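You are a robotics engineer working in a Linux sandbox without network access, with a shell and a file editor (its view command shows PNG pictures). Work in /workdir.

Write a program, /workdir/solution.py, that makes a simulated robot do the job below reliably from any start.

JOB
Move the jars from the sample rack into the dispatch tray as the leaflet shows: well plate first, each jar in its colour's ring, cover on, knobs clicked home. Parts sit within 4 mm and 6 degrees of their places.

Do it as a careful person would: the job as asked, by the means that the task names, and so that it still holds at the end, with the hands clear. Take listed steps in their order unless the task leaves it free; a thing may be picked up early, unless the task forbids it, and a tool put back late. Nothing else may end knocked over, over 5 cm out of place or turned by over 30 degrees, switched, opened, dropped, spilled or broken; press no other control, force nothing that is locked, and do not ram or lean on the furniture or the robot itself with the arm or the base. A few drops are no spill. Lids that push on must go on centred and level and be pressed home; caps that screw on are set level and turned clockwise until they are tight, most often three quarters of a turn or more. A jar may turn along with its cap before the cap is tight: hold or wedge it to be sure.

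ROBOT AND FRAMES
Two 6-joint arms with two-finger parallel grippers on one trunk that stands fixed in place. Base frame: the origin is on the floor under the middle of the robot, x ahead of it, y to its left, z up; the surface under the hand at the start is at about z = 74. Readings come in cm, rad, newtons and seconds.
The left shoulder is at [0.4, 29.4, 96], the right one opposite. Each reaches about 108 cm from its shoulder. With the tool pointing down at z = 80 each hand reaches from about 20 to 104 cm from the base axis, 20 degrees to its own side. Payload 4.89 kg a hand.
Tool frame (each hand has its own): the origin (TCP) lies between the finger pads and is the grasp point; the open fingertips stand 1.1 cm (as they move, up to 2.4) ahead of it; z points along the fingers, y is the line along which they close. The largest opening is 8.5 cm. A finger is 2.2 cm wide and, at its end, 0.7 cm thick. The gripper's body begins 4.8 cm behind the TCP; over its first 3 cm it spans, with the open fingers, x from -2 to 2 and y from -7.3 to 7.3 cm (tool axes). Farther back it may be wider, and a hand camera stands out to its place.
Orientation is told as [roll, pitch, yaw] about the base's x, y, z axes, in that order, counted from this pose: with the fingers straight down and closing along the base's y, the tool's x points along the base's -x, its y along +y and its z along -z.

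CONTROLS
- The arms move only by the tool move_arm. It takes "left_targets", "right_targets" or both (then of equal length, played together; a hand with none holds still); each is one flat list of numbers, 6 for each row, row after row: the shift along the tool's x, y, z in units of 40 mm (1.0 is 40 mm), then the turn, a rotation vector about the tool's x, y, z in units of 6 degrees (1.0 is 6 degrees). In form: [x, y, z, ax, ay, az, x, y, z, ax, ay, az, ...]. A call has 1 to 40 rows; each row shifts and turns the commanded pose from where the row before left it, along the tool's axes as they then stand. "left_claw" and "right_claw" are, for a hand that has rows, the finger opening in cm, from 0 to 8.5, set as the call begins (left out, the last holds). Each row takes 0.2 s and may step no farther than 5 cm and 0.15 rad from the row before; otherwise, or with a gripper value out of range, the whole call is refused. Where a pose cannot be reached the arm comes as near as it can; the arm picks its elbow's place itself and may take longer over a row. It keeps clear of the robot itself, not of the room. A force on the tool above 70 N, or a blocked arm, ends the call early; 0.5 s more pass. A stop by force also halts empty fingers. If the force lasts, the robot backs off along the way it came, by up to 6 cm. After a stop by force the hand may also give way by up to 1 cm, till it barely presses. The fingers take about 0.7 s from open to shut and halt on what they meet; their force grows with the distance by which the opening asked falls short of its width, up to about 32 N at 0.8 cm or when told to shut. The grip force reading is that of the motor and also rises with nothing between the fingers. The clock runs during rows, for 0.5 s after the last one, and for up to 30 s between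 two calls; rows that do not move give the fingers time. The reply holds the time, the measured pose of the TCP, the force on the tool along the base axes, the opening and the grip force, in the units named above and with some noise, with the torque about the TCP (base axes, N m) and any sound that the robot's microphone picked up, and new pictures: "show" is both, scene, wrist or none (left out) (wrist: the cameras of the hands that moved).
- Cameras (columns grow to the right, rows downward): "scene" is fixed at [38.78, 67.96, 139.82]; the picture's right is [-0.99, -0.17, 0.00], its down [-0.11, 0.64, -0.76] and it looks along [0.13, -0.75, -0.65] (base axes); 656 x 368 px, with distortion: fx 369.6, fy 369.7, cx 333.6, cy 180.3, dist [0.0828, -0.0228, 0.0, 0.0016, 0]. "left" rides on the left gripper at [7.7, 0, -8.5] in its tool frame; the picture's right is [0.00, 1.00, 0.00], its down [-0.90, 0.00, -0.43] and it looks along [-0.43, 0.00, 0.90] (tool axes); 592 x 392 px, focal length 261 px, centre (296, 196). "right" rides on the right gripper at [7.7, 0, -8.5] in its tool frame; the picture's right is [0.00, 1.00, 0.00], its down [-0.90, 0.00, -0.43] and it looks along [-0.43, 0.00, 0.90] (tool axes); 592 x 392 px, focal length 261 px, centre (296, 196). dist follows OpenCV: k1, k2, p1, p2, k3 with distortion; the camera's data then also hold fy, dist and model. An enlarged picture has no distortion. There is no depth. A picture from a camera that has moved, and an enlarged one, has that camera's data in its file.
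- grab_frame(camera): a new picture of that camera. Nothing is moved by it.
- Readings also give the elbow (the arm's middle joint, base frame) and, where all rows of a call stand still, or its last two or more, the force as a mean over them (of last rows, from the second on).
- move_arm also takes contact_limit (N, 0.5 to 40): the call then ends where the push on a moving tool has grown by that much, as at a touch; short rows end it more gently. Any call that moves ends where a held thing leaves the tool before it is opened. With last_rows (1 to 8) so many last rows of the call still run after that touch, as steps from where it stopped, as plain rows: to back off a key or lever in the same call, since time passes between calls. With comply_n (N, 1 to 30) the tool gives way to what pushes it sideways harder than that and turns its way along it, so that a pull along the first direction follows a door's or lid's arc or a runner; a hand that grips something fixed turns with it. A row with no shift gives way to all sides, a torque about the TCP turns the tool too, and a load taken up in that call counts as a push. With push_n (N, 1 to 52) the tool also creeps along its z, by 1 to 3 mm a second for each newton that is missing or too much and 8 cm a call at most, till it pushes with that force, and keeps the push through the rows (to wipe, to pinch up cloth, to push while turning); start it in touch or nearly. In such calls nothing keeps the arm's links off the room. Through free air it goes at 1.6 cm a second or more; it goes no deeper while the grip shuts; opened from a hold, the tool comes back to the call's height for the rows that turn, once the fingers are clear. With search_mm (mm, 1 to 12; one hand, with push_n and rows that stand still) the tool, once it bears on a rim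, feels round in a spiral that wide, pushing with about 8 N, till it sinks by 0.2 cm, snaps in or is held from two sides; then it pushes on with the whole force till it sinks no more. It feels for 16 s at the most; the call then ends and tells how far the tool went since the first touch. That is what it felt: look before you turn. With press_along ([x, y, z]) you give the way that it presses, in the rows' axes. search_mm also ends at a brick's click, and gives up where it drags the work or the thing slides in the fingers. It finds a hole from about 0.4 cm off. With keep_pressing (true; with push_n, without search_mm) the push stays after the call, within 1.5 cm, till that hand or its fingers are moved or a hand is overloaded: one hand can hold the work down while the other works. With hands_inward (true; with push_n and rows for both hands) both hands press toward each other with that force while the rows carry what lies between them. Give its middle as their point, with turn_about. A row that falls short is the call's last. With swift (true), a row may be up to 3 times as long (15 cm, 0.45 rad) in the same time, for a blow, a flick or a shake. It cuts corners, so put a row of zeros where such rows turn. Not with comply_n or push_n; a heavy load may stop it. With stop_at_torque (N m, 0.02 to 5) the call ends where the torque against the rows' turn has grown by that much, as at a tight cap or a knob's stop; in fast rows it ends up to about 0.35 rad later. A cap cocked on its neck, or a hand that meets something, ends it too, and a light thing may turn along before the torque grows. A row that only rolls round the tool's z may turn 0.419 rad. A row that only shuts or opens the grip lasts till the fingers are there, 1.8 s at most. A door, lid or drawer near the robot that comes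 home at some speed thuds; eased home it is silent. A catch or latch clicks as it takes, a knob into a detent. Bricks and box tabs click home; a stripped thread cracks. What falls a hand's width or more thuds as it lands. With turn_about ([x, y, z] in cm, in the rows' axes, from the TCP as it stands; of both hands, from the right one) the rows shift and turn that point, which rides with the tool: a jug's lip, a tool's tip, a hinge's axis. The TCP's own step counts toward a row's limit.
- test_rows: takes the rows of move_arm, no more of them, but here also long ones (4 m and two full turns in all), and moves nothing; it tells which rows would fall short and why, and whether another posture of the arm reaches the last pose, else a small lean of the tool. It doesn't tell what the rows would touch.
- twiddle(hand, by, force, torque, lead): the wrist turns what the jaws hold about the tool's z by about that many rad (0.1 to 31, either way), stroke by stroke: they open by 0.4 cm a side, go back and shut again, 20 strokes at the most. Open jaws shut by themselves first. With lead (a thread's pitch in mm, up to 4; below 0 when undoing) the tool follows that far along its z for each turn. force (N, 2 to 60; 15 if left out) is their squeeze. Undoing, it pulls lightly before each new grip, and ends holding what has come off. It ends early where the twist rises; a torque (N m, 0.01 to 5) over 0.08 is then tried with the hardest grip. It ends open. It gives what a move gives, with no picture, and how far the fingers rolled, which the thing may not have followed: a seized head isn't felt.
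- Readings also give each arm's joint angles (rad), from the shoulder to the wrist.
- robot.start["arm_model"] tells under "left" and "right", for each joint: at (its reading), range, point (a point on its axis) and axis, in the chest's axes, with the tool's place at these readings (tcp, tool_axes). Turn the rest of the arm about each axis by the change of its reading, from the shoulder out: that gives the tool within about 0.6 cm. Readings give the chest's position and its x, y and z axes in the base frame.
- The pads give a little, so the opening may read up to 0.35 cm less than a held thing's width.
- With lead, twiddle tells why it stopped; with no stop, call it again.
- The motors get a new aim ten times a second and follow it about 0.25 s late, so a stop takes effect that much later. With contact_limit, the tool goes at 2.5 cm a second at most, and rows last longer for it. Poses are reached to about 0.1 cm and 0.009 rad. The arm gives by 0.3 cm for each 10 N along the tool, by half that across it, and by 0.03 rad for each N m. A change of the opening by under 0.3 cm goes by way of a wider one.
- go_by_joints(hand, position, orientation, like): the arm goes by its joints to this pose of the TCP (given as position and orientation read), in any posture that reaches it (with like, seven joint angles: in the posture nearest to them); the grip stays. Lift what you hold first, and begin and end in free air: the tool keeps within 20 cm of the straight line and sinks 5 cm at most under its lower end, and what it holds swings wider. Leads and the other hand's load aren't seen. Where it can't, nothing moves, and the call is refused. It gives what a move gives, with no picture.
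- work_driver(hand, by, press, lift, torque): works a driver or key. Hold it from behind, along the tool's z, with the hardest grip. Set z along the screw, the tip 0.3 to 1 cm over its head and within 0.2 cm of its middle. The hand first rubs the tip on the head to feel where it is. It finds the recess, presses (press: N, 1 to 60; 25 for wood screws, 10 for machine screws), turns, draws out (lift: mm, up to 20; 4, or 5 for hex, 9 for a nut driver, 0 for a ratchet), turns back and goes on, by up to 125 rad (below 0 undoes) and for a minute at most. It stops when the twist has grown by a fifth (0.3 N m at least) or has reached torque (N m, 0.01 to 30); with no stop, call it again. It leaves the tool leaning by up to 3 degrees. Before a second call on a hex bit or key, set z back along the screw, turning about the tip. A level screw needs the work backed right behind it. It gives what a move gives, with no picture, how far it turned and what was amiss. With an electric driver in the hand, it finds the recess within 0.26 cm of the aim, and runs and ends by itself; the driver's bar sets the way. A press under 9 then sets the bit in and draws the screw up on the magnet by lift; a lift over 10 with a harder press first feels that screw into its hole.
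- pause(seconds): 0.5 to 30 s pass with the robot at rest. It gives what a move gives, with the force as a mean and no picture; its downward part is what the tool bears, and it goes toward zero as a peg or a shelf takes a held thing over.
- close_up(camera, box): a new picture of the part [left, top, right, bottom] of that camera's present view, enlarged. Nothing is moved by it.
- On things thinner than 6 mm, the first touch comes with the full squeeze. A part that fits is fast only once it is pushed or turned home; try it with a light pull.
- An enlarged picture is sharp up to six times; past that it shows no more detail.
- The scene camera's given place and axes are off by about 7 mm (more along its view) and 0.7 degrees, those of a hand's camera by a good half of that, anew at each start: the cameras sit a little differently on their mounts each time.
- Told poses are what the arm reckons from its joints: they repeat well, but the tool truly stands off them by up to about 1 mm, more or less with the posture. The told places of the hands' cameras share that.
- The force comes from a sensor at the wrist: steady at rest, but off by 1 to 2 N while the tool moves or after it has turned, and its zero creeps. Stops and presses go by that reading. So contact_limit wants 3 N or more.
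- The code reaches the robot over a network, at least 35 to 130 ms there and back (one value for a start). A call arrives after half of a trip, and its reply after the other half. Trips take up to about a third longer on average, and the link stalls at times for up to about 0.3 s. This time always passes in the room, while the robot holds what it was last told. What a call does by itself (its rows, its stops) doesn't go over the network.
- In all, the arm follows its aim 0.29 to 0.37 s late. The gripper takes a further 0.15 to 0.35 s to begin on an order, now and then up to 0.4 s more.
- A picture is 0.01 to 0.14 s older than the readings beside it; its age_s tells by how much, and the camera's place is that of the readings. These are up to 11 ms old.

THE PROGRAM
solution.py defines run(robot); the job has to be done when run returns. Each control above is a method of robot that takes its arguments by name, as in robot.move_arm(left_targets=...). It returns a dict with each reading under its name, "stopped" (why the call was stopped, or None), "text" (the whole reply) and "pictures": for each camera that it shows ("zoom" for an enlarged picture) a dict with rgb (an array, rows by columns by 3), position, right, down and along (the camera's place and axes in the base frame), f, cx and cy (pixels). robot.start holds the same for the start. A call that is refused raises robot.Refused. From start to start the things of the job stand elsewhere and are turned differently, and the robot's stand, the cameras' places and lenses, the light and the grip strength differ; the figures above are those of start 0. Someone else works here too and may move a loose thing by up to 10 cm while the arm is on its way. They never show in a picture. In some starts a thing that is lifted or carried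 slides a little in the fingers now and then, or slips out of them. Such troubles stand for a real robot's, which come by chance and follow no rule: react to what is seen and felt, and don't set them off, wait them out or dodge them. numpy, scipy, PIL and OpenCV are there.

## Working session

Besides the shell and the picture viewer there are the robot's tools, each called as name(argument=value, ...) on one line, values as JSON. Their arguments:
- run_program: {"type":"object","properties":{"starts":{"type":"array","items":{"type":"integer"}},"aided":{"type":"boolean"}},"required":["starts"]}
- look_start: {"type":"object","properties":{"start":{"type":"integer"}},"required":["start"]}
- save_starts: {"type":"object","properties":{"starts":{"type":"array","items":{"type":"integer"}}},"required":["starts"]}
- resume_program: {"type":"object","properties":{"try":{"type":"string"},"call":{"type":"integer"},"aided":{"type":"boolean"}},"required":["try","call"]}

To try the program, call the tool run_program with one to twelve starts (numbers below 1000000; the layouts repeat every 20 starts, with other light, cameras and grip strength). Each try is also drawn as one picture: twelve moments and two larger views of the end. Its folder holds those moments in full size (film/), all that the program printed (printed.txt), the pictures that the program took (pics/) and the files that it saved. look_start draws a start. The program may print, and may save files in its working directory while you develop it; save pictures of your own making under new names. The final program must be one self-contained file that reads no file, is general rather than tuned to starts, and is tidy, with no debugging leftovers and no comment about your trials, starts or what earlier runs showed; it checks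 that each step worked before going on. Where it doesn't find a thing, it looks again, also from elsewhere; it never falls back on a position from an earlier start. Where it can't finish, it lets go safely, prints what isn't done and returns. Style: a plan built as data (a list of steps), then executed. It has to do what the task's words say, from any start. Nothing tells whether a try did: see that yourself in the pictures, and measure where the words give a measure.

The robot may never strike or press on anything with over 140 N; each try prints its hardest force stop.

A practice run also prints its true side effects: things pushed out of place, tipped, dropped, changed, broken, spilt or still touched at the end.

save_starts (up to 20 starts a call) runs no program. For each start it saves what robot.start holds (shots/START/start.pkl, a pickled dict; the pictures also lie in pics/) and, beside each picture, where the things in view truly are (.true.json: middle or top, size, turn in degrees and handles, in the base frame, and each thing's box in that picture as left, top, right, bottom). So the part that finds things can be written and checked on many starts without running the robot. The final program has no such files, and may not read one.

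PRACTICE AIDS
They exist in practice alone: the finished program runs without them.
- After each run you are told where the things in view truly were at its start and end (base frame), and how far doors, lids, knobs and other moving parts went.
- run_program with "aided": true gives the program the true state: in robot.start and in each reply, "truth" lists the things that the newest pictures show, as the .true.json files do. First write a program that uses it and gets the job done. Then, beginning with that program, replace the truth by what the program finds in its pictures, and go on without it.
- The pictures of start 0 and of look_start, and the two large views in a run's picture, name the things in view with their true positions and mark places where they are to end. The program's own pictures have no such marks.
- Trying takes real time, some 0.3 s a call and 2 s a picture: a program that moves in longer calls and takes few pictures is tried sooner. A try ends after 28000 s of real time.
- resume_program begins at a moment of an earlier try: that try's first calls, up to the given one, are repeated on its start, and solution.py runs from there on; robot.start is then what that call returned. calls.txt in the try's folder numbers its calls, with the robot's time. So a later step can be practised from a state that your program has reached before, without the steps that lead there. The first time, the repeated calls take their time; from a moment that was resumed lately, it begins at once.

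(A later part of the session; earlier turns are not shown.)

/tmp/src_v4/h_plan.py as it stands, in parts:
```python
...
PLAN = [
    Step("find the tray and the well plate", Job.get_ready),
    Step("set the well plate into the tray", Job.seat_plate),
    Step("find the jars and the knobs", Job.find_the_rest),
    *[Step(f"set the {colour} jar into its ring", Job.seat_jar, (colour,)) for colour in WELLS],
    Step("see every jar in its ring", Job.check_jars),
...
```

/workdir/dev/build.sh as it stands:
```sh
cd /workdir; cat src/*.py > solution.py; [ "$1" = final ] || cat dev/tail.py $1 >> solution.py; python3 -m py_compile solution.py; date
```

run_program(starts=[127,128,129,130,131,132,133])

```text
start 127: the program ran to its end; ended at 648 s after 297 calls; force stops 0; side effects: none; picture: runs/038_start127/film.png
truly, at the start (base frame, cm): dispatch tray middle [45.6, 12.9, 77.6], turned -10.0 degrees; well plate middle [44.7, 31.6, 74.7], turned 171.0 degrees; red powder jar middle [56.0, 0.2, 76.6], turned -24.0 degrees; orange powder jar middle [63.8, -13.4, 77.0], turned -112.0 degrees; yellow powder jar middle [75.3, -21.2, 76.6], turned -105.0 degrees; green powder jar middle [52.8, -13.8, 77.0], turned -158.0 degrees; blue powder jar middle [69.3, -13.2, 77.0], turned -89.0 degrees; purple powder jar middle [45.9, -21.3, 76.6], turned -14.0 degrees; pink powder jar middle [79.3, -14.4, 76.6], turned 104.0 degrees; black powder jar middle [47.3, -7.6, 76.6], turned -77.0 degrees; jar cover middle [67.5, 13.0, 75.3], turned -90.0 degrees; press knob middle [49.3, -1.3, 74.9], turned 53.0 degrees; press knob middle [25.8, -0.1, 74.9], turned 46.0 degrees; teal t-shirt middle [56.9, -33.6, 78.6], its own corners (two of the hem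, then the upper outer ends) [[66.7, -37.9, 74.2], [63.5, -36.0, 74.1], [66.5, -29.6, 77.1], [66.5, -31.1, 74.4]], the middle of its top edge [51.0, -31.5, 81.9], 12% lying open; sample rack middle [60.9, -10.7, 74.8], turned 2.0 degrees; leaflet middle [84.6, 13.0, 87.3], turned -92.0 degrees
truly, at the end (base frame, cm): dispatch tray middle [46.2, 12.9, 77.6], turned -8.0 degrees; well plate middle [46.3, 12.8, 75.4], turned -8.0 degrees; red powder jar middle [38.9, 16.6, 77.3], turned -62.0 degrees; orange powder jar middle [44.0, 16.0, 77.3], turned -115.0 degrees; yellow powder jar middle [49.2, 15.2, 77.3], turned -48.0 degrees; green powder jar middle [54.4, 14.4, 77.3], turned -136.0 degrees; blue powder jar middle [38.2, 11.4, 77.3], turned -113.0 degrees; purple powder jar middle [43.4, 10.5, 77.3], turned -1.0 degrees; pink powder jar middle [48.5, 9.7, 77.3], turned 175.0 degrees; black powder jar middle [53.7, 9.0, 77.3], turned -135.0 degrees; jar cover middle [46.2, 13.0, 81.2], turned -8.0 degrees; press knob middle [34.4, 14.7, 81.2], turned 140.0 degrees; press knob middle [57.9, 11.2, 81.2], turned -73.0 degrees; teal t-shirt middle [56.9, -33.6, 78.6], its own corners (two of the hem, then the upper outer ends) [[66.7, -37.9, 74.2], [63.5, -36.0, 74.1], [66.5, -29.6, 77.1], [66.5, -31.1, 74.4]], the middle of its top edge [51.0, -31.5, 81.9], 12% lying open
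While trying to set the well plate into the tray: the well plate did not go home.
The tray is packed.

start 128: the program ran to its end; ended at 533 s after 266 calls; force stops 0; side effects: none; picture: runs/038_start128/film.png
truly, at the start (base frame, cm): dispatch tray middle [52.4, 19.5, 77.6], turned -91.0 degrees; well plate middle [57.3, 41.0, 74.7], turned -2.0 degrees; red powder jar middle [35.3, -9.2, 76.6], turned 20.0 degrees; orange powder jar middle [40.1, 6.6, 76.6], turned 76.0 degrees; yellow powder jar middle [67.0, -2.3, 77.0], turned 15.0 degrees; green powder jar middle [48.1, -15.2, 76.6], turned -60.0 degrees; blue powder jar middle [68.4, -7.6, 77.0], turned -77.0 degrees; purple powder jar middle [61.7, -3.6, 77.0], turned -8.0 degrees; pink powder jar middle [78.6, -8.9, 76.6], turned 103.0 degrees; black powder jar middle [51.0, -6.4, 77.0], turned -54.0 degrees; jar cover middle [68.2, 19.7, 75.3], turned -91.0 degrees; press knob middle [30.3, 3.6, 74.9], turned 131.0 degrees; press knob middle [38.4, 20.7, 74.9], turned 95.0 degrees; sample rack middle [59.7, -7.0, 74.8], turned 14.0 degrees; teal t-shirt middle [56.9, -28.6, 78.6], its own corners (two of the hem, then the upper outer ends) [[66.7, -32.9, 74.2], [63.5, -31.0, 74.1], [66.5, -24.6, 77.1], [66.5, -26.1, 74.4]], the middle of its top edge [51.0, -26.5, 81.9], 12% lying open; leaflet middle [86.3, 21.0, 87.3], turned -85.0 degrees
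truly, at the end (base frame, cm): dispatch tray middle [52.3, 19.6, 77.6], turned -91.0 degrees; well plate middle [52.4, 19.6, 75.4], turned -91.0 degrees; red powder jar middle [55.2, 27.3, 77.3], turned 114.0 degrees; orange powder jar middle [55.2, 22.3, 77.3], turned 55.0 degrees; yellow powder jar middle [55.0, 17.0, 77.3], turned 39.0 degrees; green powder jar middle [55.0, 11.8, 77.3], turned 29.0 degrees; blue powder jar middle [49.8, 27.5, 77.3], turned -72.0 degrees; purple powder jar middle [49.8, 22.4, 77.3], turned 17.0 degrees; pink powder jar middle [49.7, 17.2, 77.3], turned 123.0 degrees; black powder jar middle [49.6, 12.0, 77.3], turned -34.0 degrees; jar cover middle [52.4, 19.6, 81.2], turned -91.0 degrees; press knob middle [52.4, 31.5, 81.2], turned -155.0 degrees; press knob middle [52.2, 7.7, 81.2], turned 99.0 degrees; teal t-shirt middle [56.9, -28.6, 78.6], its own corners (two of the hem, then the upper outer ends) [[66.7, -32.9, 74.2], [63.5, -31.0, 74.1], [66.5, -24.6, 77.1], [66.5, -26.1, 74.4]], the middle of its top edge [51.0, -26.5, 81.9], 12% lying open
The tray is packed.

start 129: the program ran to its end; ended at 534 s after 275 calls; force stops 0; side effects: none; picture: runs/038_start129/film.png
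truly, at the start (base frame, cm): dispatch tray middle [41.3, 13.5, 77.6], turned -179.0 degrees; well plate middle [45.1, 37.6, 74.7], turned 17.0 degrees; red powder jar middle [93.8, -7.6, 76.6], turned 3.0 degrees; orange powder jar middle [49.4, -10.6, 76.6], turned -90.0 degrees; yellow powder jar middle [74.8, -2.2, 77.0], turned 1.0 degrees; green powder jar middle [52.2, -2.3, 76.6], turned 11.0 degrees; blue powder jar middle [79.5, -16.1, 76.6], turned -143.0 degrees; purple powder jar middle [62.1, 13.7, 76.6], turned 88.0 degrees; pink powder jar middle [35.3, -13.1, 76.6], turned 161.0 degrees; black powder jar middle [42.4, -1.4, 76.6], turned 6.0 degrees; jar cover middle [72.2, 18.7, 75.3], turned -85.0 degrees; press knob middle [36.5, 0.1, 74.9], turned -97.0 degrees; press knob middle [56.4, 24.7, 74.9], turned 35.0 degrees; teal t-shirt middle [61.9, -28.6, 78.6], its own corners (two of the hem, then the upper outer ends) [[71.7, -32.9, 74.2], [68.5, -31.0, 74.1], [71.5, -24.6, 77.1], [71.5, -26.1, 74.4]], the middle of its top edge [56.0, -26.5, 81.9], 12% lying open; sample rack middle [66.5, -5.0, 74.8], turned 0.0 degrees
truly, at the end (base frame, cm): dispatch tray middle [41.2, 13.6, 77.6], turned -179.0 degrees; well plate middle [41.2, 13.7, 75.4], turned -179.0 degrees; red powder jar middle [49.0, 11.2, 77.3], turned -1.0 degrees; orange powder jar middle [43.8, 11.2, 77.3], turned -10.0 degrees; yellow powder jar middle [38.6, 11.1, 77.3], turned 7.0 degrees; green powder jar middle [33.4, 11.1, 77.3], turned 1.0 degrees; blue powder jar middle [49.0, 16.5, 77.3], turned -92.0 degrees; purple powder jar middle [43.7, 16.6, 77.3], turned 89.0 degrees; pink powder jar middle [38.5, 16.5, 77.3], turned -79.0 degrees; black powder jar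 middle [33.3, 16.4, 77.3], turned 36.0 degrees; jar cover middle [41.2, 13.7, 81.2], turned 1.0 degrees; press knob middle [29.3, 13.4, 81.2], turned -82.0 degrees; press knob middle [53.1, 13.7, 81.2], turned 100.0 degrees
While trying to click the first knob home: the knob is no longer between the fingers.
The tray is packed.

start 130: the program ran to its end; ended at 526 s after 273 calls; force stops 0; side effects: none; picture: runs/038_start130/film.png
truly, at the start (base frame, cm): dispatch tray middle [55.0, 17.6, 77.6], turned -86.0 degrees; well plate middle [61.4, 41.8, 74.7], turned 3.0 degrees; red powder jar middle [32.2, 15.6, 76.6], turned -154.0 degrees; orange powder jar middle [68.4, -9.5, 77.0], turned -113.0 degrees; yellow powder jar middle [73.8, -3.9, 77.0], turned 2.0 degrees; green powder jar middle [34.0, 7.1, 76.6], turned 153.0 degrees; blue powder jar middle [73.9, -9.4, 77.0], turned -90.0 degrees; purple powder jar middle [84.5, -12.5, 76.6], turned 19.0 degrees; pink powder jar middle [62.9, -9.6, 77.0], turned -136.0 degrees; black powder jar middle [57.3, -4.3, 77.0], turned -67.0 degrees; jar cover middle [71.0, 14.8, 75.3], turned -91.0 degrees; press knob middle [49.7, -6.7, 74.9], turned -103.0 degrees; press knob middle [41.4, 20.5, 74.9], turned 47.0 degrees; teal t-shirt middle [61.9, -28.6, 78.6], its own corners (two of the hem, then the upper outer ends) [[71.7, -32.9, 74.2], [68.5, -31.0, 74.1], [71.6, -24.6, 77.1], [71.5, -26.0, 74.4]], the middle of its top edge [56.0, -26.4, 81.9], 12% lying open; sample rack middle [65.6, -6.8, 74.8], turned 1.0 degrees; leaflet middle [89.5, 14.2, 87.3], turned -90.0 degrees
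truly, at the end (base frame, cm): dispatch tray middle [55.0, 17.6, 77.6], turned -86.0 degrees; well plate middle [55.0, 17.6, 75.4], turned -86.0 degrees; red powder jar middle [57.1, 25.6, 77.3], turned -84.0 degrees; orange powder jar middle [57.6, 20.4, 77.3], turned -29.0 degrees; yellow powder jar middle [57.8, 15.2, 77.3], turned 12.0 degrees; green powder jar middle [58.3, 10.1, 77.3], turned 138.0 degrees; blue powder jar middle [51.8, 25.1, 77.3], turned -125.0 degrees; purple powder jar middle [52.1, 20.0, 77.3], turned 9.0 degrees; pink powder jar middle [52.5, 14.8, 77.3], turned -92.0 degrees; black powder jar middle [52.9, 9.6, 77.3], turned -33.0 degrees; jar cover middle [55.1, 17.6, 81.2], turned -86.0 degrees; press knob middle [54.1, 29.5, 81.2], turned -14.0 degrees; press knob middle [55.9, 5.7, 81.2], turned 25.0 degrees
While trying to set the well plate into the tray: the fingers met something above the well plate.
The tray is packed.

start 131: the program ran to its end; ended at 501 s after 268 calls; force stops 0; side effects: none; picture: runs/038_start131/film.png
truly, at the start (base frame, cm): dispatch tray middle [58.6, 9.8, 77.6], turned -88.0 degrees; well plate middle [61.7, 33.1, 74.7], turned 2.0 degrees; red powder jar middle [63.3, -10.0, 77.0], turned -48.0 degrees; orange powder jar middle [49.4, -11.7, 76.6], turned 95.0 degrees; yellow powder jar middle [85.0, -19.7, 76.6], turned 154.0 degrees; green powder jar middle [57.5, -15.2, 77.0], turned -163.0 degrees; blue powder jar middle [42.3, -24.3, 76.6], turned 91.0 degrees; purple powder jar middle [67.2, -24.8, 76.6], turned 114.0 degrees; pink powder jar middle [34.6, 5.0, 76.6], turned -130.0 degrees; black powder jar middle [45.0, -4.8, 76.6], turned -26.0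 degrees; jar cover middle [72.5, 8.0, 75.3], turned -90.0 degrees; press knob middle [37.4, -10.7, 74.9], turned -111.0 degrees; press knob middle [44.2, 8.5, 74.9], turned -83.0 degrees; teal t-shirt middle [61.9, -38.6, 78.6], its own corners (two of the hem, then the upper outer ends) [[71.7, -42.9, 74.2], [68.5, -41.0, 74.1], [71.6, -34.6, 77.1], [71.5, -36.0, 74.4]], the middle of its top edge [56.0, -36.4, 81.9], 12% lying open; sample rack middle [65.9, -12.9, 74.8], turned -3.0 degrees; leaflet middle [91.5, 9.4, 87.3], turned -88.0 degrees
truly, at the end (base frame, cm): dispatch tray middle [58.6, 9.9, 77.6], turned -88.0 degrees; well plate middle [58.5, 9.9, 75.4], turned -87.0 degrees; red powder jar middle [60.7, 17.9, 77.3], turned -95.0 degrees; orange powder jar middle [61.1, 12.7, 77.3], turned 62.0 degrees; yellow powder jar middle [61.3, 7.4, 77.3], turned 141.0 degrees; green powder jar middle [61.6, 2.3, 77.3], turned -160.0 degrees; blue powder jar middle [55.5, 17.5, 77.3], turned -136.0 degrees; purple powder jar middle [55.7, 12.4, 77.3], turned -78.0 degrees; pink powder jar middle [55.8, 7.2, 77.3], turned -133.0 degrees; black powder jar middle [56.0, 2.1, 77.3], turned 14.0 degrees; jar cover middle [58.6, 10.0, 81.2], turned -87.0 degrees; press knob middle [59.1, -2.0, 81.2], turned -109.0 degrees; press knob middle [58.1, 21.8, 81.2], turned 1.0 degrees; teal t-shirt middle [61.9, -38.6, 78.6], its own corners (two of the hem, then the upper outer ends) [[71.7, -42.9, 74.2], [68.5, -41.0, 74.1], [71.6, -34.6, 77.1], [71.5, -36.0, 74.4]], the middle of its top edge [56.0, -36.4, 81.9], 12% lying open
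The tray is packed.

start 132: the program ran to its end; ended at 618 s after 316 calls; force stops 0; side effects: none; picture: runs/038_start132/film.png
truly, at the start (base frame, cm): dispatch tray middle [68.6, 23.9, 77.6], turned -91.0 degrees; well plate middle [73.3, 46.3, 74.7], turned 2.0 degrees; red powder jar middle [53.8, 27.4, 76.6], turned 58.0 degrees; orange powder jar middle [46.7, -0.1, 76.6], turned -25.0 degrees; yellow powder jar middle [85.0, 4.4, 77.0], turned 4.0 degrees; green powder jar middle [53.3, -1.9, 76.6], turned 77.0 degrees; blue powder jar middle [85.3, -1.1, 77.0], turned -88.0 degrees; purple powder jar middle [50.2, 17.0, 76.6], turned 92.0 degrees; pink powder jar middle [61.6, -0.8, 76.6], turned 119.0 degrees; black powder jar middle [94.7, -8.6, 76.6], turned 169.0 degrees; jar cover middle [82.5, 22.3, 75.3], turned -90.0 degrees; press knob middle [71.2, -9.1, 74.9], turned -161.0 degrees; press knob middle [56.0, 10.9, 74.9], turned -7.0 degrees; teal t-shirt middle [71.9, -23.6, 78.6], its own corners (two of the hem, then the upper outer ends) [[81.7, -27.9, 74.2], [78.5, -26.0, 74.1], [81.5, -19.6, 77.1], [81.5, -21.1, 74.4]], the middle of its top edge [66.0, -21.5, 81.9], 12% lying open; sample rack middle [76.9, 1.1, 74.8], turned 3.0 degrees
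truly, at the end (base frame, cm): dispatch tray middle [68.7, 23.8, 77.6], turned -91.0 degrees; well plate middle [68.7, 23.8, 75.4], turned -92.0 degrees; red powder jar middle [71.5, 31.5, 77.3], turned 61.0 degrees; orange powder jar middle [71.4, 26.2, 77.3], turned -77.0 degrees; yellow powder jar middle [71.3, 21.0, 77.3], turned 8.0 degrees; green powder jar middle [71.2, 15.8, 77.3], turned 86.0 degrees; blue powder jar middle [66.1, 31.5, 77.3], turned 0.0 degrees; purple powder jar middle [66.0, 26.3, 77.3], turned 55.0 degrees; pink powder jar middle [65.9, 21.1, 77.3], turned 82.0 degrees; black powder jar middle [65.8, 15.9, 77.3], turned -118.0 degrees; jar cover middle [68.7, 23.7, 81.2], turned -91.0 degrees; press knob middle [68.9, 35.7, 81.2], turned -69.0 degrees; press knob middle [68.5, 11.9, 81.2], turned -4.0 degrees
While trying to click the first knob home: the left hand cannot bring the knob to its place.
The tray is packed.

start 133: the program ran to its end; ended at 566 s after 273 calls; force stops 0; side effects: none; picture: runs/038_start133/film.png
truly, at the start (base frame, cm): dispatch tray middle [62.2, 23.9, 77.6], turned -96.0 degrees; well plate middle [69.5, 45.7, 74.7], turned -1.0 degrees; red powder jar middle [56.5, 4.7, 76.6], turned -84.0 degrees; orange powder jar middle [54.7, -3.7, 76.6], turned -160.0 degrees; yellow powder jar middle [94.3, -7.0, 76.6], turned -80.0 degrees; green powder jar middle [37.7, 3.6, 76.6], turned -89.0 degrees; blue powder jar middle [73.9, -8.2, 76.6], turned -27.0 degrees; purple powder jar middle [74.2, 2.8, 77.0], turned -22.0 degrees; pink powder jar middle [63.3, -8.1, 76.6], turned -21.0 degrees; black powder jar middle [48.1, 13.1, 76.6], turned 17.0 degrees; jar cover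 middle [77.5, 23.0, 75.3], turned -90.0 degrees; press knob middle [44.9, -13.5, 74.9], turned 116.0 degrees; press knob middle [50.8, 29.1, 74.9], turned -171.0 degrees; teal t-shirt middle [66.9, -23.6, 78.6], its own corners (two of the hem, then the upper outer ends) [[76.7, -27.9, 74.2], [73.5, -26.0, 74.1], [76.5, -19.6, 77.1], [76.5, -21.0, 74.4]], the middle of its top edge [61.0, -21.4, 81.9], 12% lying open; sample rack middle [71.5, 0.0, 74.8], turned 0.0 degrees
truly, at the end (base frame, cm): dispatch tray middle [62.3, 23.6, 77.6], turned -96.0 degrees; well plate middle [62.3, 23.7, 75.4], turned -97.0 degrees; red powder jar middle [66.0, 31.1, 77.3], turned -61.0 degrees; orange powder jar middle [65.4, 25.9, 77.3], turned -173.0 degrees; yellow powder jar middle [64.6, 20.7, 77.3], turned -53.0 degrees; green powder jar middle [64.1, 15.4, 77.3], turned -111.0 degrees; blue powder jar middle [60.5, 31.6, 77.3], turned 81.0 degrees; purple powder jar middle [59.9, 26.4, 77.3], turned 32.0 degrees; pink powder jar middle [59.2, 21.3, 77.3], turned 18.0 degrees; black powder jar middle [58.7, 16.1, 77.3], turned 11.0 degrees; jar cover middle [62.3, 23.6, 81.2], turned -96.0 degrees; press knob middle [60.9, 11.8, 81.2], turned 169.0 degrees; press knob middle [63.6, 35.5, 81.2], turned -92.0 degrees
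The tray is packed.
```

```bash
cd /workdir/runs; ls 038_start127; sed -n 24,75p 038_start127/calls.txt | cut -c1-220; ls 038_start127/pics | grep png | head -40 | tr '\n' ' '
```

```text
calls.txt
film
film.png
pics
printed.txt
solution.py
24 72.7 s move_arm
25 72.8 s grab_frame
26 74.5 s move_arm
27 79.1 s move_arm
28 79.2 s grab_frame
29 81.3 s move_arm
30 83.3 s move_arm
31 83.4 s grab_frame
32 85.3 s move_arm
33 87.0 s move_arm
34 96.9 s move_arm
35 99.3 s move_arm
36 99.4 s grab_frame
37 99.6 s grab_frame
38 101.4 s move_arm
39 104.0 s move_arm
40 125.4 s move_arm
41 126.4 s move_arm
42 126.5 s grab_frame
43 139.7 s move_arm
44 143.2 s move_arm
45 145.9 s move_arm
46 147.7 s move_arm
47 149.9 s move_arm
48 152.9 s move_arm
49 153.0 s grab_frame
50 156.2 s move_arm
51 156.3 s grab_frame
52 158.4 s move_arm
53 160.4 s move_arm
54 160.5 s grab_frame
55 162.1 s move_arm
56 163.9 s move_arm
57 173.7 s move_arm
58 176.3 s move_arm
59 176.4 s grab_frame
60 176.6 s grab_frame
61 178.5 s move_arm
62 181.1 s move_arm
63 202.4 s move_arm
64 203.4 s move_arm
65 203.5 s grab_frame
66 205.6 s move_arm
67 207.7 s move_arm
68 210.4 s move_arm
69 210.5 s grab_frame
70 216.2 s move_arm
71 221.7 s move_arm
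72 221.8 s close_up
73 224.1 s move_arm
74 224.2 s close_up
75 226.9 s move_arm
000_left.png 000_right.png 000_scene.png 006_left.png 009_left.png 011_left.png 014_left.png 016_left.png 019_zoom.png 021_zoom.png 024_zoom.png 027_zoom.png 029_zoom.png 032_left.png 036_left.png 039_left.png 046_left.png 047_left.png 054_left.png 063_left.png 066_left.png 069_left.png 075_left.png 076_left.png 082_left.png 086_left.png 090_zoom.png 092_zoom.png 094_zoom.png 097_zoom.png 099_zoom.png 101_right.png 103_right.png 106_right.png 109_right.png 110_zoom.png 114_zoom.png 118_right.png 119_zoom.png 123_zoom.png 
```

View /workdir/runs/038_start127/film.png

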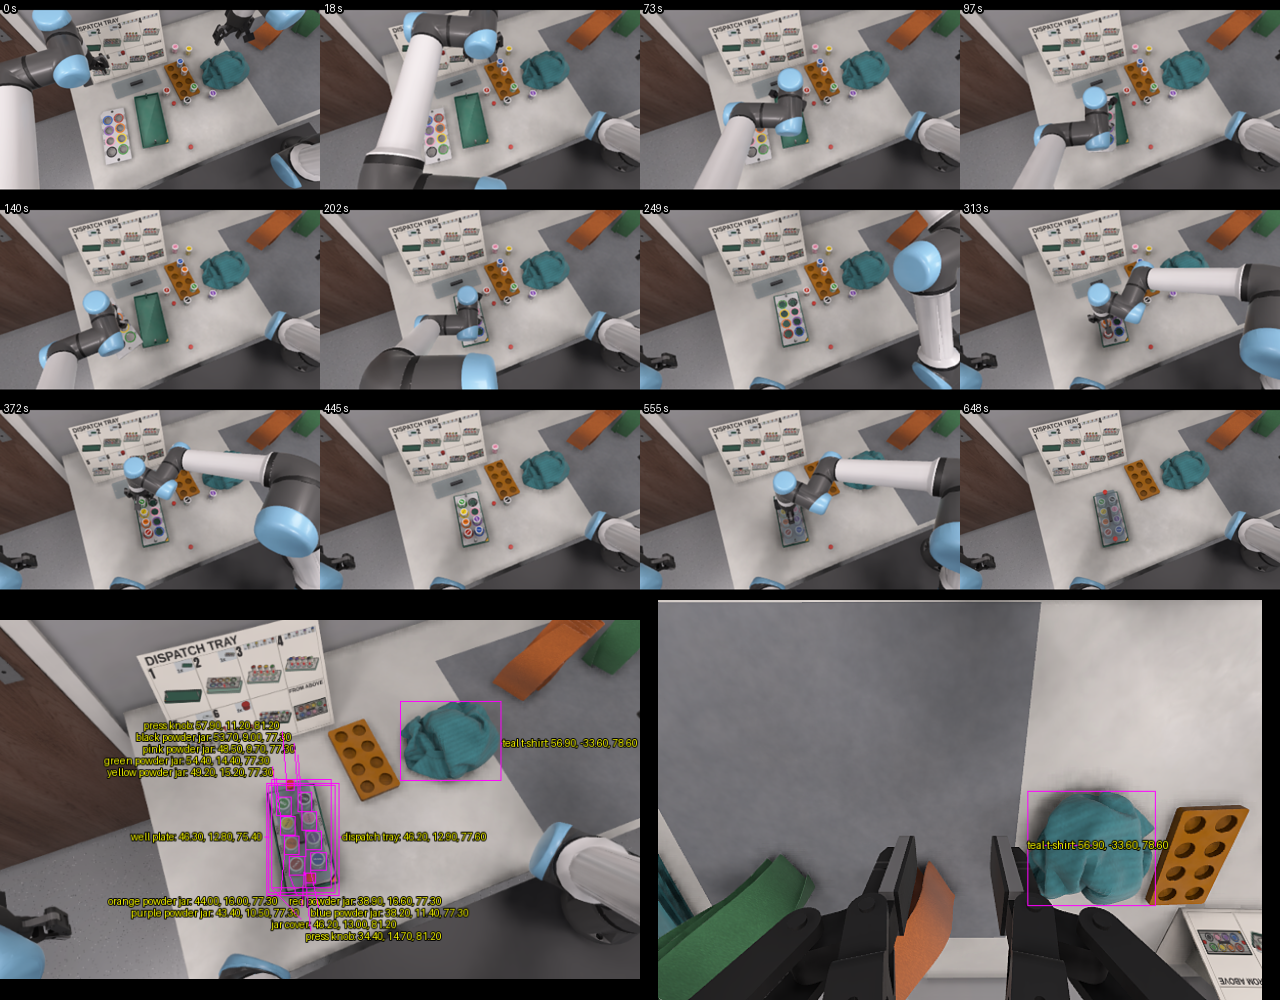

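```bash
cd /workdir/runs/038_start127/pics; python3 - <<'E'
import cv2,numpy as np
n=['039','047','054','069','076','082']
im=[cv2.imread(f'{k}_left.png') for k in n]
cv2.imwrite('/tmp/q.png',np.vstack([np.hstack(im[:3]),np.hstack(im[3:])]))
E
cd /workdir/runs; for r in 030* 031* 032* 038*; do echo -n "$r: "; awk '{d=$2-p; p=$2; if (d>14) printf "%s(%.0f) ", $1, d}' $r/calls.txt; echo; done
```

```text
030_start107: 14(24) 24(20) 
030_start108: 14(25) 24(20) 
030_start109: 14(24) 24(20) 40(17) 225(18) 
030_start110: 14(22) 24(21) 
030_start111: 14(23) 24(20) 39(18) 
030_start112: 14(25) 24(20) 
030_start113: 14(24) 24(21) 
031_start114: 14(23) 24(17) 53(17) 56(15) 315(16) 
031_start115: 14(23) 24(18) 39(20) 
031_start116: 14(22) 24(17) 51(23) 60(21) 285(18) 
031_start117: 14(24) 24(18) 
031_start118: 14(24) 24(18) 
031_start119: 14(24) 24(17) 238(17) 
031_start120: 14(23) 24(18) 
032_start121: 14(27) 24(22) 222(19) 
032_start122: 14(26) 24(22) 
032_start123: 14(28) 24(23) 
032_start124: 14(28) 24(22) 51(19) 61(23) 71(20) 87(20) 97(21) 
032_start125: 14(28) 24(24) 
032_start126: 14(27) 24(23) 
038_start127: 14(20) 24(15) 40(21) 63(21) 
038_start128: 14(21) 24(15) 238(17) 
038_start129: 14(21) 24(15) 
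038_start130: 14(19) 24(17) 
038_start131: 14(20) 24(16) 
038_start132: 14(20) 24(16) 39(18) 
038_start133: 14(20) 24(16) 39(21) 246(18) 
```

View /tmp/q.png

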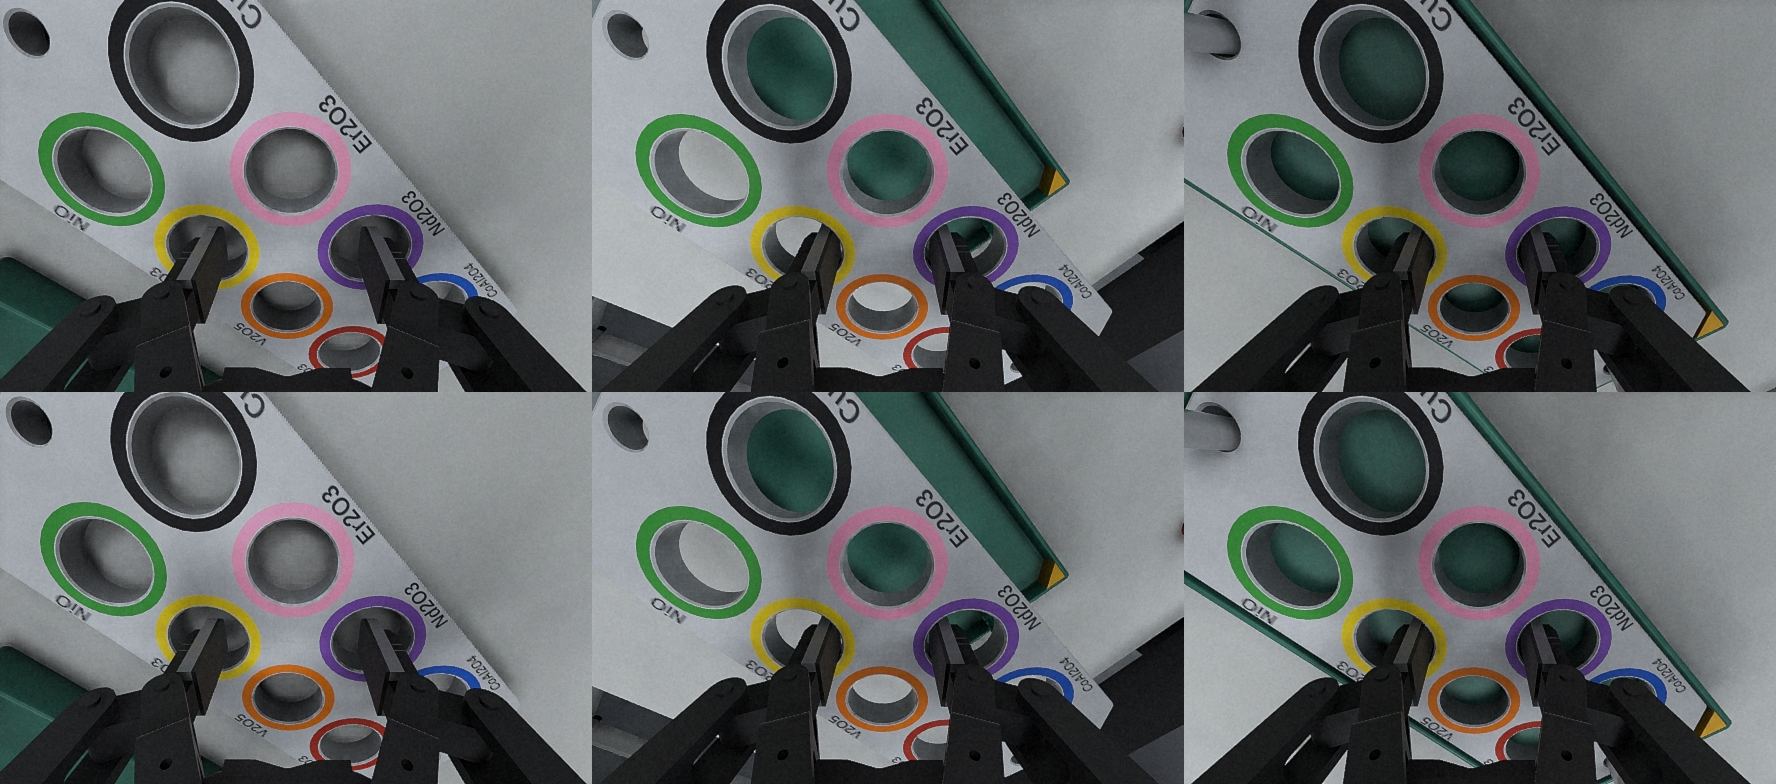

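```bash
cd /workdir; cat > dev/x8.py <<'E'
del PLAN[2:]
E
bash dev/build.sh dev/x8.py
```

```text
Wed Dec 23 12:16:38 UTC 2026
```

run_program(starts=[127,133,115,130], aided=true)

```text
start 127: the program ran to its end; ended at 128 s after 45 calls; force stops 0; side effects: none; picture: runs/039_start127/film.png
truly, at the start (base frame, cm): dispatch tray middle [45.6, 12.9, 77.6], turned -10.0 degrees; well plate middle [44.7, 31.6, 74.7], turned 171.0 degrees; red powder jar middle [56.0, 0.2, 76.6], turned -24.0 degrees; orange powder jar middle [63.8, -13.4, 77.0], turned -112.0 degrees; yellow powder jar middle [75.3, -21.2, 76.6], turned -105.0 degrees; green powder jar middle [52.8, -13.8, 77.0], turned -158.0 degrees; blue powder jar middle [69.3, -13.2, 77.0], turned -89.0 degrees; purple powder jar middle [45.9, -21.3, 76.6], turned -14.0 degrees; pink powder jar middle [79.3, -14.4, 76.6], turned 104.0 degrees; black powder jar middle [47.3, -7.6, 76.6], turned -77.0 degrees; jar cover middle [67.5, 13.0, 75.3], turned -90.0 degrees; press knob middle [49.3, -1.3, 74.9], turned 53.0 degrees; press knob middle [25.8, -0.1, 74.9], turned 46.0 degrees; teal t-shirt middle [56.9, -33.6, 78.6], its own corners (two of the hem, then the upper outer ends) [[66.7, -37.9, 74.2], [63.5, -36.0, 74.1], [66.5, -29.6, 77.1], [66.5, -31.1, 74.4]], the middle of its top edge [51.0, -31.5, 81.9], 12% lying open; sample rack middle [60.9, -10.7, 74.8], turned 2.0 degrees; leaflet middle [84.6, 13.0, 87.3], turned -92.0 degrees
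truly, at the end (base frame, cm): dispatch tray middle [45.6, 12.9, 77.6], turned -9.0 degrees; well plate middle [45.6, 12.9, 75.4], turned -9.0 degrees; red powder jar middle [56.0, 0.2, 76.6], turned -24.0 degrees; orange powder jar middle [63.8, -13.4, 77.0], turned -112.0 degrees; yellow powder jar middle [75.3, -21.2, 76.6], turned -105.0 degrees; green powder jar middle [52.8, -13.8, 77.0], turned -158.0 degrees; blue powder jar middle [69.3, -13.2, 77.0], turned -89.0 degrees; purple powder jar middle [45.9, -21.3, 76.6], turned -14.0 degrees; pink powder jar middle [79.3, -14.4, 76.6], turned 104.0 degrees; black powder jar middle [47.3, -7.6, 76.6], turned -77.0 degrees; jar cover middle [67.5, 13.0, 75.3], turned -90.0 degrees; press knob middle [49.3, -1.3, 74.9], turned 53.0 degrees; press knob middle [25.8, -0.1, 74.9], turned 46.0 degrees; sample rack middle [60.9, -10.7, 74.8], turned 2.0 degrees; leaflet middle [84.6, 13.0, 87.3], turned -92.0 degrees; teal t-shirt middle [56.9, -33.6, 78.6], its own corners (two of the hem, then the upper outer ends) [[66.7, -37.9, 74.2], [63.5, -36.0, 74.1], [66.5, -29.6, 77.1], [66.5, -31.1, 74.4]], the middle of its top edge [51.0, -31.5, 81.9], 12% lying open
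The tray is packed.
cpu 42 s, 17 pictures, 208 MB

start 133: the program ran to its end; ended at 116 s after 43 calls; force stops 0; side effects: none; picture: runs/039_start133/film.png
truly, at the start (base frame, cm): dispatch tray middle [62.2, 23.9, 77.6], turned -96.0 degrees; well plate middle [69.5, 45.7, 74.7], turned -1.0 degrees; red powder jar middle [56.5, 4.7, 76.6], turned -84.0 degrees; orange powder jar middle [54.7, -3.7, 76.6], turned -160.0 degrees; yellow powder jar middle [94.3, -7.0, 76.6], turned -80.0 degrees; green powder jar middle [37.7, 3.6, 76.6], turned -89.0 degrees; blue powder jar middle [73.9, -8.2, 76.6], turned -27.0 degrees; purple powder jar middle [74.2, 2.8, 77.0], turned -22.0 degrees; pink powder jar middle [63.3, -8.1, 76.6], turned -21.0 degrees; black powder jar middle [48.1, 13.1, 76.6], turned 17.0 degrees; jar cover middle [77.5, 23.0, 75.3], turned -90.0 degrees; press knob middle [44.9, -13.5, 74.9], turned 116.0 degrees; press knob middle [50.8, 29.1, 74.9], turned -171.0 degrees; teal t-shirt middle [66.9, -23.6, 78.6], its own corners (two of the hem, then the upper outer ends) [[76.7, -27.9, 74.2], [73.5, -26.0, 74.1], [76.5, -19.6, 77.1], [76.5, -21.0, 74.4]], the middle of its top edge [61.0, -21.4, 81.9], 12% lying open; sample rack middle [71.5, 0.0, 74.8], turned 0.0 degrees
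truly, at the end (base frame, cm): dispatch tray middle [62.2, 23.8, 77.6], turned -96.0 degrees; well plate middle [62.3, 23.7, 75.4], turned -96.0 degrees; red powder jar middle [56.5, 4.7, 76.6], turned -84.0 degrees; orange powder jar middle [54.7, -3.7, 76.6], turned -160.0 degrees; yellow powder jar middle [94.3, -7.0, 76.6], turned -80.0 degrees; green powder jar middle [37.7, 3.6, 76.6], turned -89.0 degrees; blue powder jar middle [73.9, -8.2, 76.6], turned -27.0 degrees; purple powder jar middle [74.2, 2.8, 77.0], turned -22.0 degrees; pink powder jar middle [63.3, -8.1, 76.6], turned -21.0 degrees; black powder jar middle [48.1, 13.1, 76.6], turned 17.0 degrees; jar cover middle [77.5, 23.0, 75.3], turned -90.0 degrees; press knob middle [44.9, -13.5, 74.9], turned 116.0 degrees; press knob middle [50.8, 29.1, 74.9], turned -171.0 degrees; sample rack middle [71.5, 0.0, 74.8], turned 0.0 degrees; leaflet middle [95.5, 19.0, 87.3], turned -92.0 degrees
The tray is packed.
cpu 41 s, 17 pictures, 207 MB

start 115: the program ran to its end; ended at 116 s after 43 calls; force stops 0; side effects: none; picture: runs/039_start115/film.png
truly, at the start (base frame, cm): dispatch tray middle [63.7, 8.2, 77.6], turned -89.0 degrees; well plate middle [59.6, 32.5, 74.7], turned -5.0 degrees; red powder jar middle [53.6, -9.2, 76.6], turned 84.0 degrees; orange powder jar middle [73.0, -17.0, 77.0], turned -117.0 degrees; yellow powder jar middle [95.6, -17.8, 76.6], turned 113.0 degrees; green powder jar middle [41.6, -5.3, 76.6], turned 139.0 degrees; blue powder jar middle [78.5, -17.4, 77.0], turned -94.0 degrees; purple powder jar middle [50.1, -2.8, 76.6], turned 79.0 degrees; pink powder jar middle [67.5, -16.7, 77.0], turned -140.0 degrees; black powder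 jar middle [52.6, -24.6, 76.6], turned -17.0 degrees; jar cover middle [77.5, 8.0, 75.3], turned -90.0 degrees; press knob middle [54.1, 16.5, 74.9], turned -114.0 degrees; press knob middle [50.4, 11.5, 74.9], turned -76.0 degrees; teal t-shirt middle [66.9, -38.6, 78.6], its own corners (two of the hem, then the upper outer ends) [[76.7, -42.9, 74.2], [73.5, -41.0, 74.1], [76.6, -34.6, 77.1], [76.5, -36.0, 74.4]], the middle of its top edge [61.0, -36.4, 81.9], 12% lying open; sample rack middle [70.4, -14.1, 74.8], turned -3.0 degrees
truly, at the end (base frame, cm): dispatch tray middle [63.8, 8.2, 77.6], turned -89.0 degrees; well plate middle [63.9, 8.1, 75.4], turned -89.0 degrees; red powder jar middle [53.6, -9.2, 76.6], turned 84.0 degrees; orange powder jar middle [73.0, -17.0, 77.0], turned -117.0 degrees; yellow powder jar middle [95.6, -17.8, 76.6], turned 113.0 degrees; green powder jar middle [41.6, -5.3, 76.6], turned 139.0 degrees; blue powder jar middle [78.5, -17.4, 77.0], turned -94.0 degrees; purple powder jar middle [50.1, -2.8, 76.6], turned 79.0 degrees; pink powder jar middle [67.5, -16.7, 77.0], turned -140.0 degrees; black powder jar middle [52.6, -24.6, 76.6], turned -17.0 degrees; jar cover middle [77.5, 8.0, 75.3], turned -90.0 degrees; press knob middle [54.1, 16.5, 74.9], turned -114.0 degrees; press knob middle [50.4, 11.5, 74.9], turned -76.0 degrees; sample rack middle [70.4, -14.1, 74.8], turned -3.0 degrees; leaflet middle [95.5, 13.2, 87.3], turned -95.0 degrees
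The tray is packed.
cpu 41 s, 17 pictures, 207 MB

start 130: the program ran to its end; ended at 117 s after 43 calls; force stops 0; side effects: none; picture: runs/039_start130/film.png
truly, at the start (base frame, cm): dispatch tray middle [55.0, 17.6, 77.6], turned -86.0 degrees; well plate middle [61.4, 41.8, 74.7], turned 3.0 degrees; red powder jar middle [32.2, 15.6, 76.6], turned -154.0 degrees; orange powder jar middle [68.4, -9.5, 77.0], turned -113.0 degrees; yellow powder jar middle [73.8, -3.9, 77.0], turned 2.0 degrees; green powder jar middle [34.0, 7.1, 76.6], turned 153.0 degrees; blue powder jar middle [73.9, -9.4, 77.0], turned -90.0 degrees; purple powder jar middle [84.5, -12.5, 76.6], turned 19.0 degrees; pink powder jar middle [62.9, -9.6, 77.0], turned -136.0 degrees; black powder jar middle [57.3, -4.3, 77.0], turned -67.0 degrees; jar cover middle [71.0, 14.8, 75.3], turned -91.0 degrees; press knob middle [49.7, -6.7, 74.9], turned -103.0 degrees; press knob middle [41.4, 20.5, 74.9], turned 47.0 degrees; teal t-shirt middle [61.9, -28.6, 78.6], its own corners (two of the hem, then the upper outer ends) [[71.7, -32.9, 74.2], [68.5, -31.0, 74.1], [71.6, -24.6, 77.1], [71.5, -26.0, 74.4]], the middle of its top edge [56.0, -26.4, 81.9], 12% lying open; sample rack middle [65.6, -6.8, 74.8], turned 1.0 degrees; leaflet middle [89.5, 14.2, 87.3], turned -90.0 degrees
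truly, at the end (base frame, cm): dispatch tray middle [55.0, 17.6, 77.6], turned -86.0 degrees; well plate middle [55.0, 17.6, 75.4], turned -85.0 degrees; red powder jar middle [32.2, 15.6, 76.6], turned -154.0 degrees; orange powder jar middle [68.4, -9.5, 77.0], turned -113.0 degrees; yellow powder jar middle [73.8, -3.9, 77.0], turned 2.0 degrees; green powder jar middle [34.0, 7.1, 76.6], turned 153.0 degrees; blue powder jar middle [73.9, -9.4, 77.0], turned -90.0 degrees; pink powder jar middle [62.9, -9.6, 77.0], turned -136.0 degrees; black powder jar middle [57.3, -4.3, 77.0], turned -67.0 degrees; jar cover middle [71.0, 14.8, 75.3], turned -91.0 degrees; press knob middle [49.7, -6.7, 74.9], turned -103.0 degrees; press knob middle [41.4, 20.5, 74.9], turned 47.0 degrees; sample rack middle [65.6, -6.8, 74.8], turned 1.0 degrees; leaflet middle [89.5, 14.2, 87.3], turned -90.0 degrees
The tray is packed.
cpu 41 s, 17 pictures, 207 MB
```

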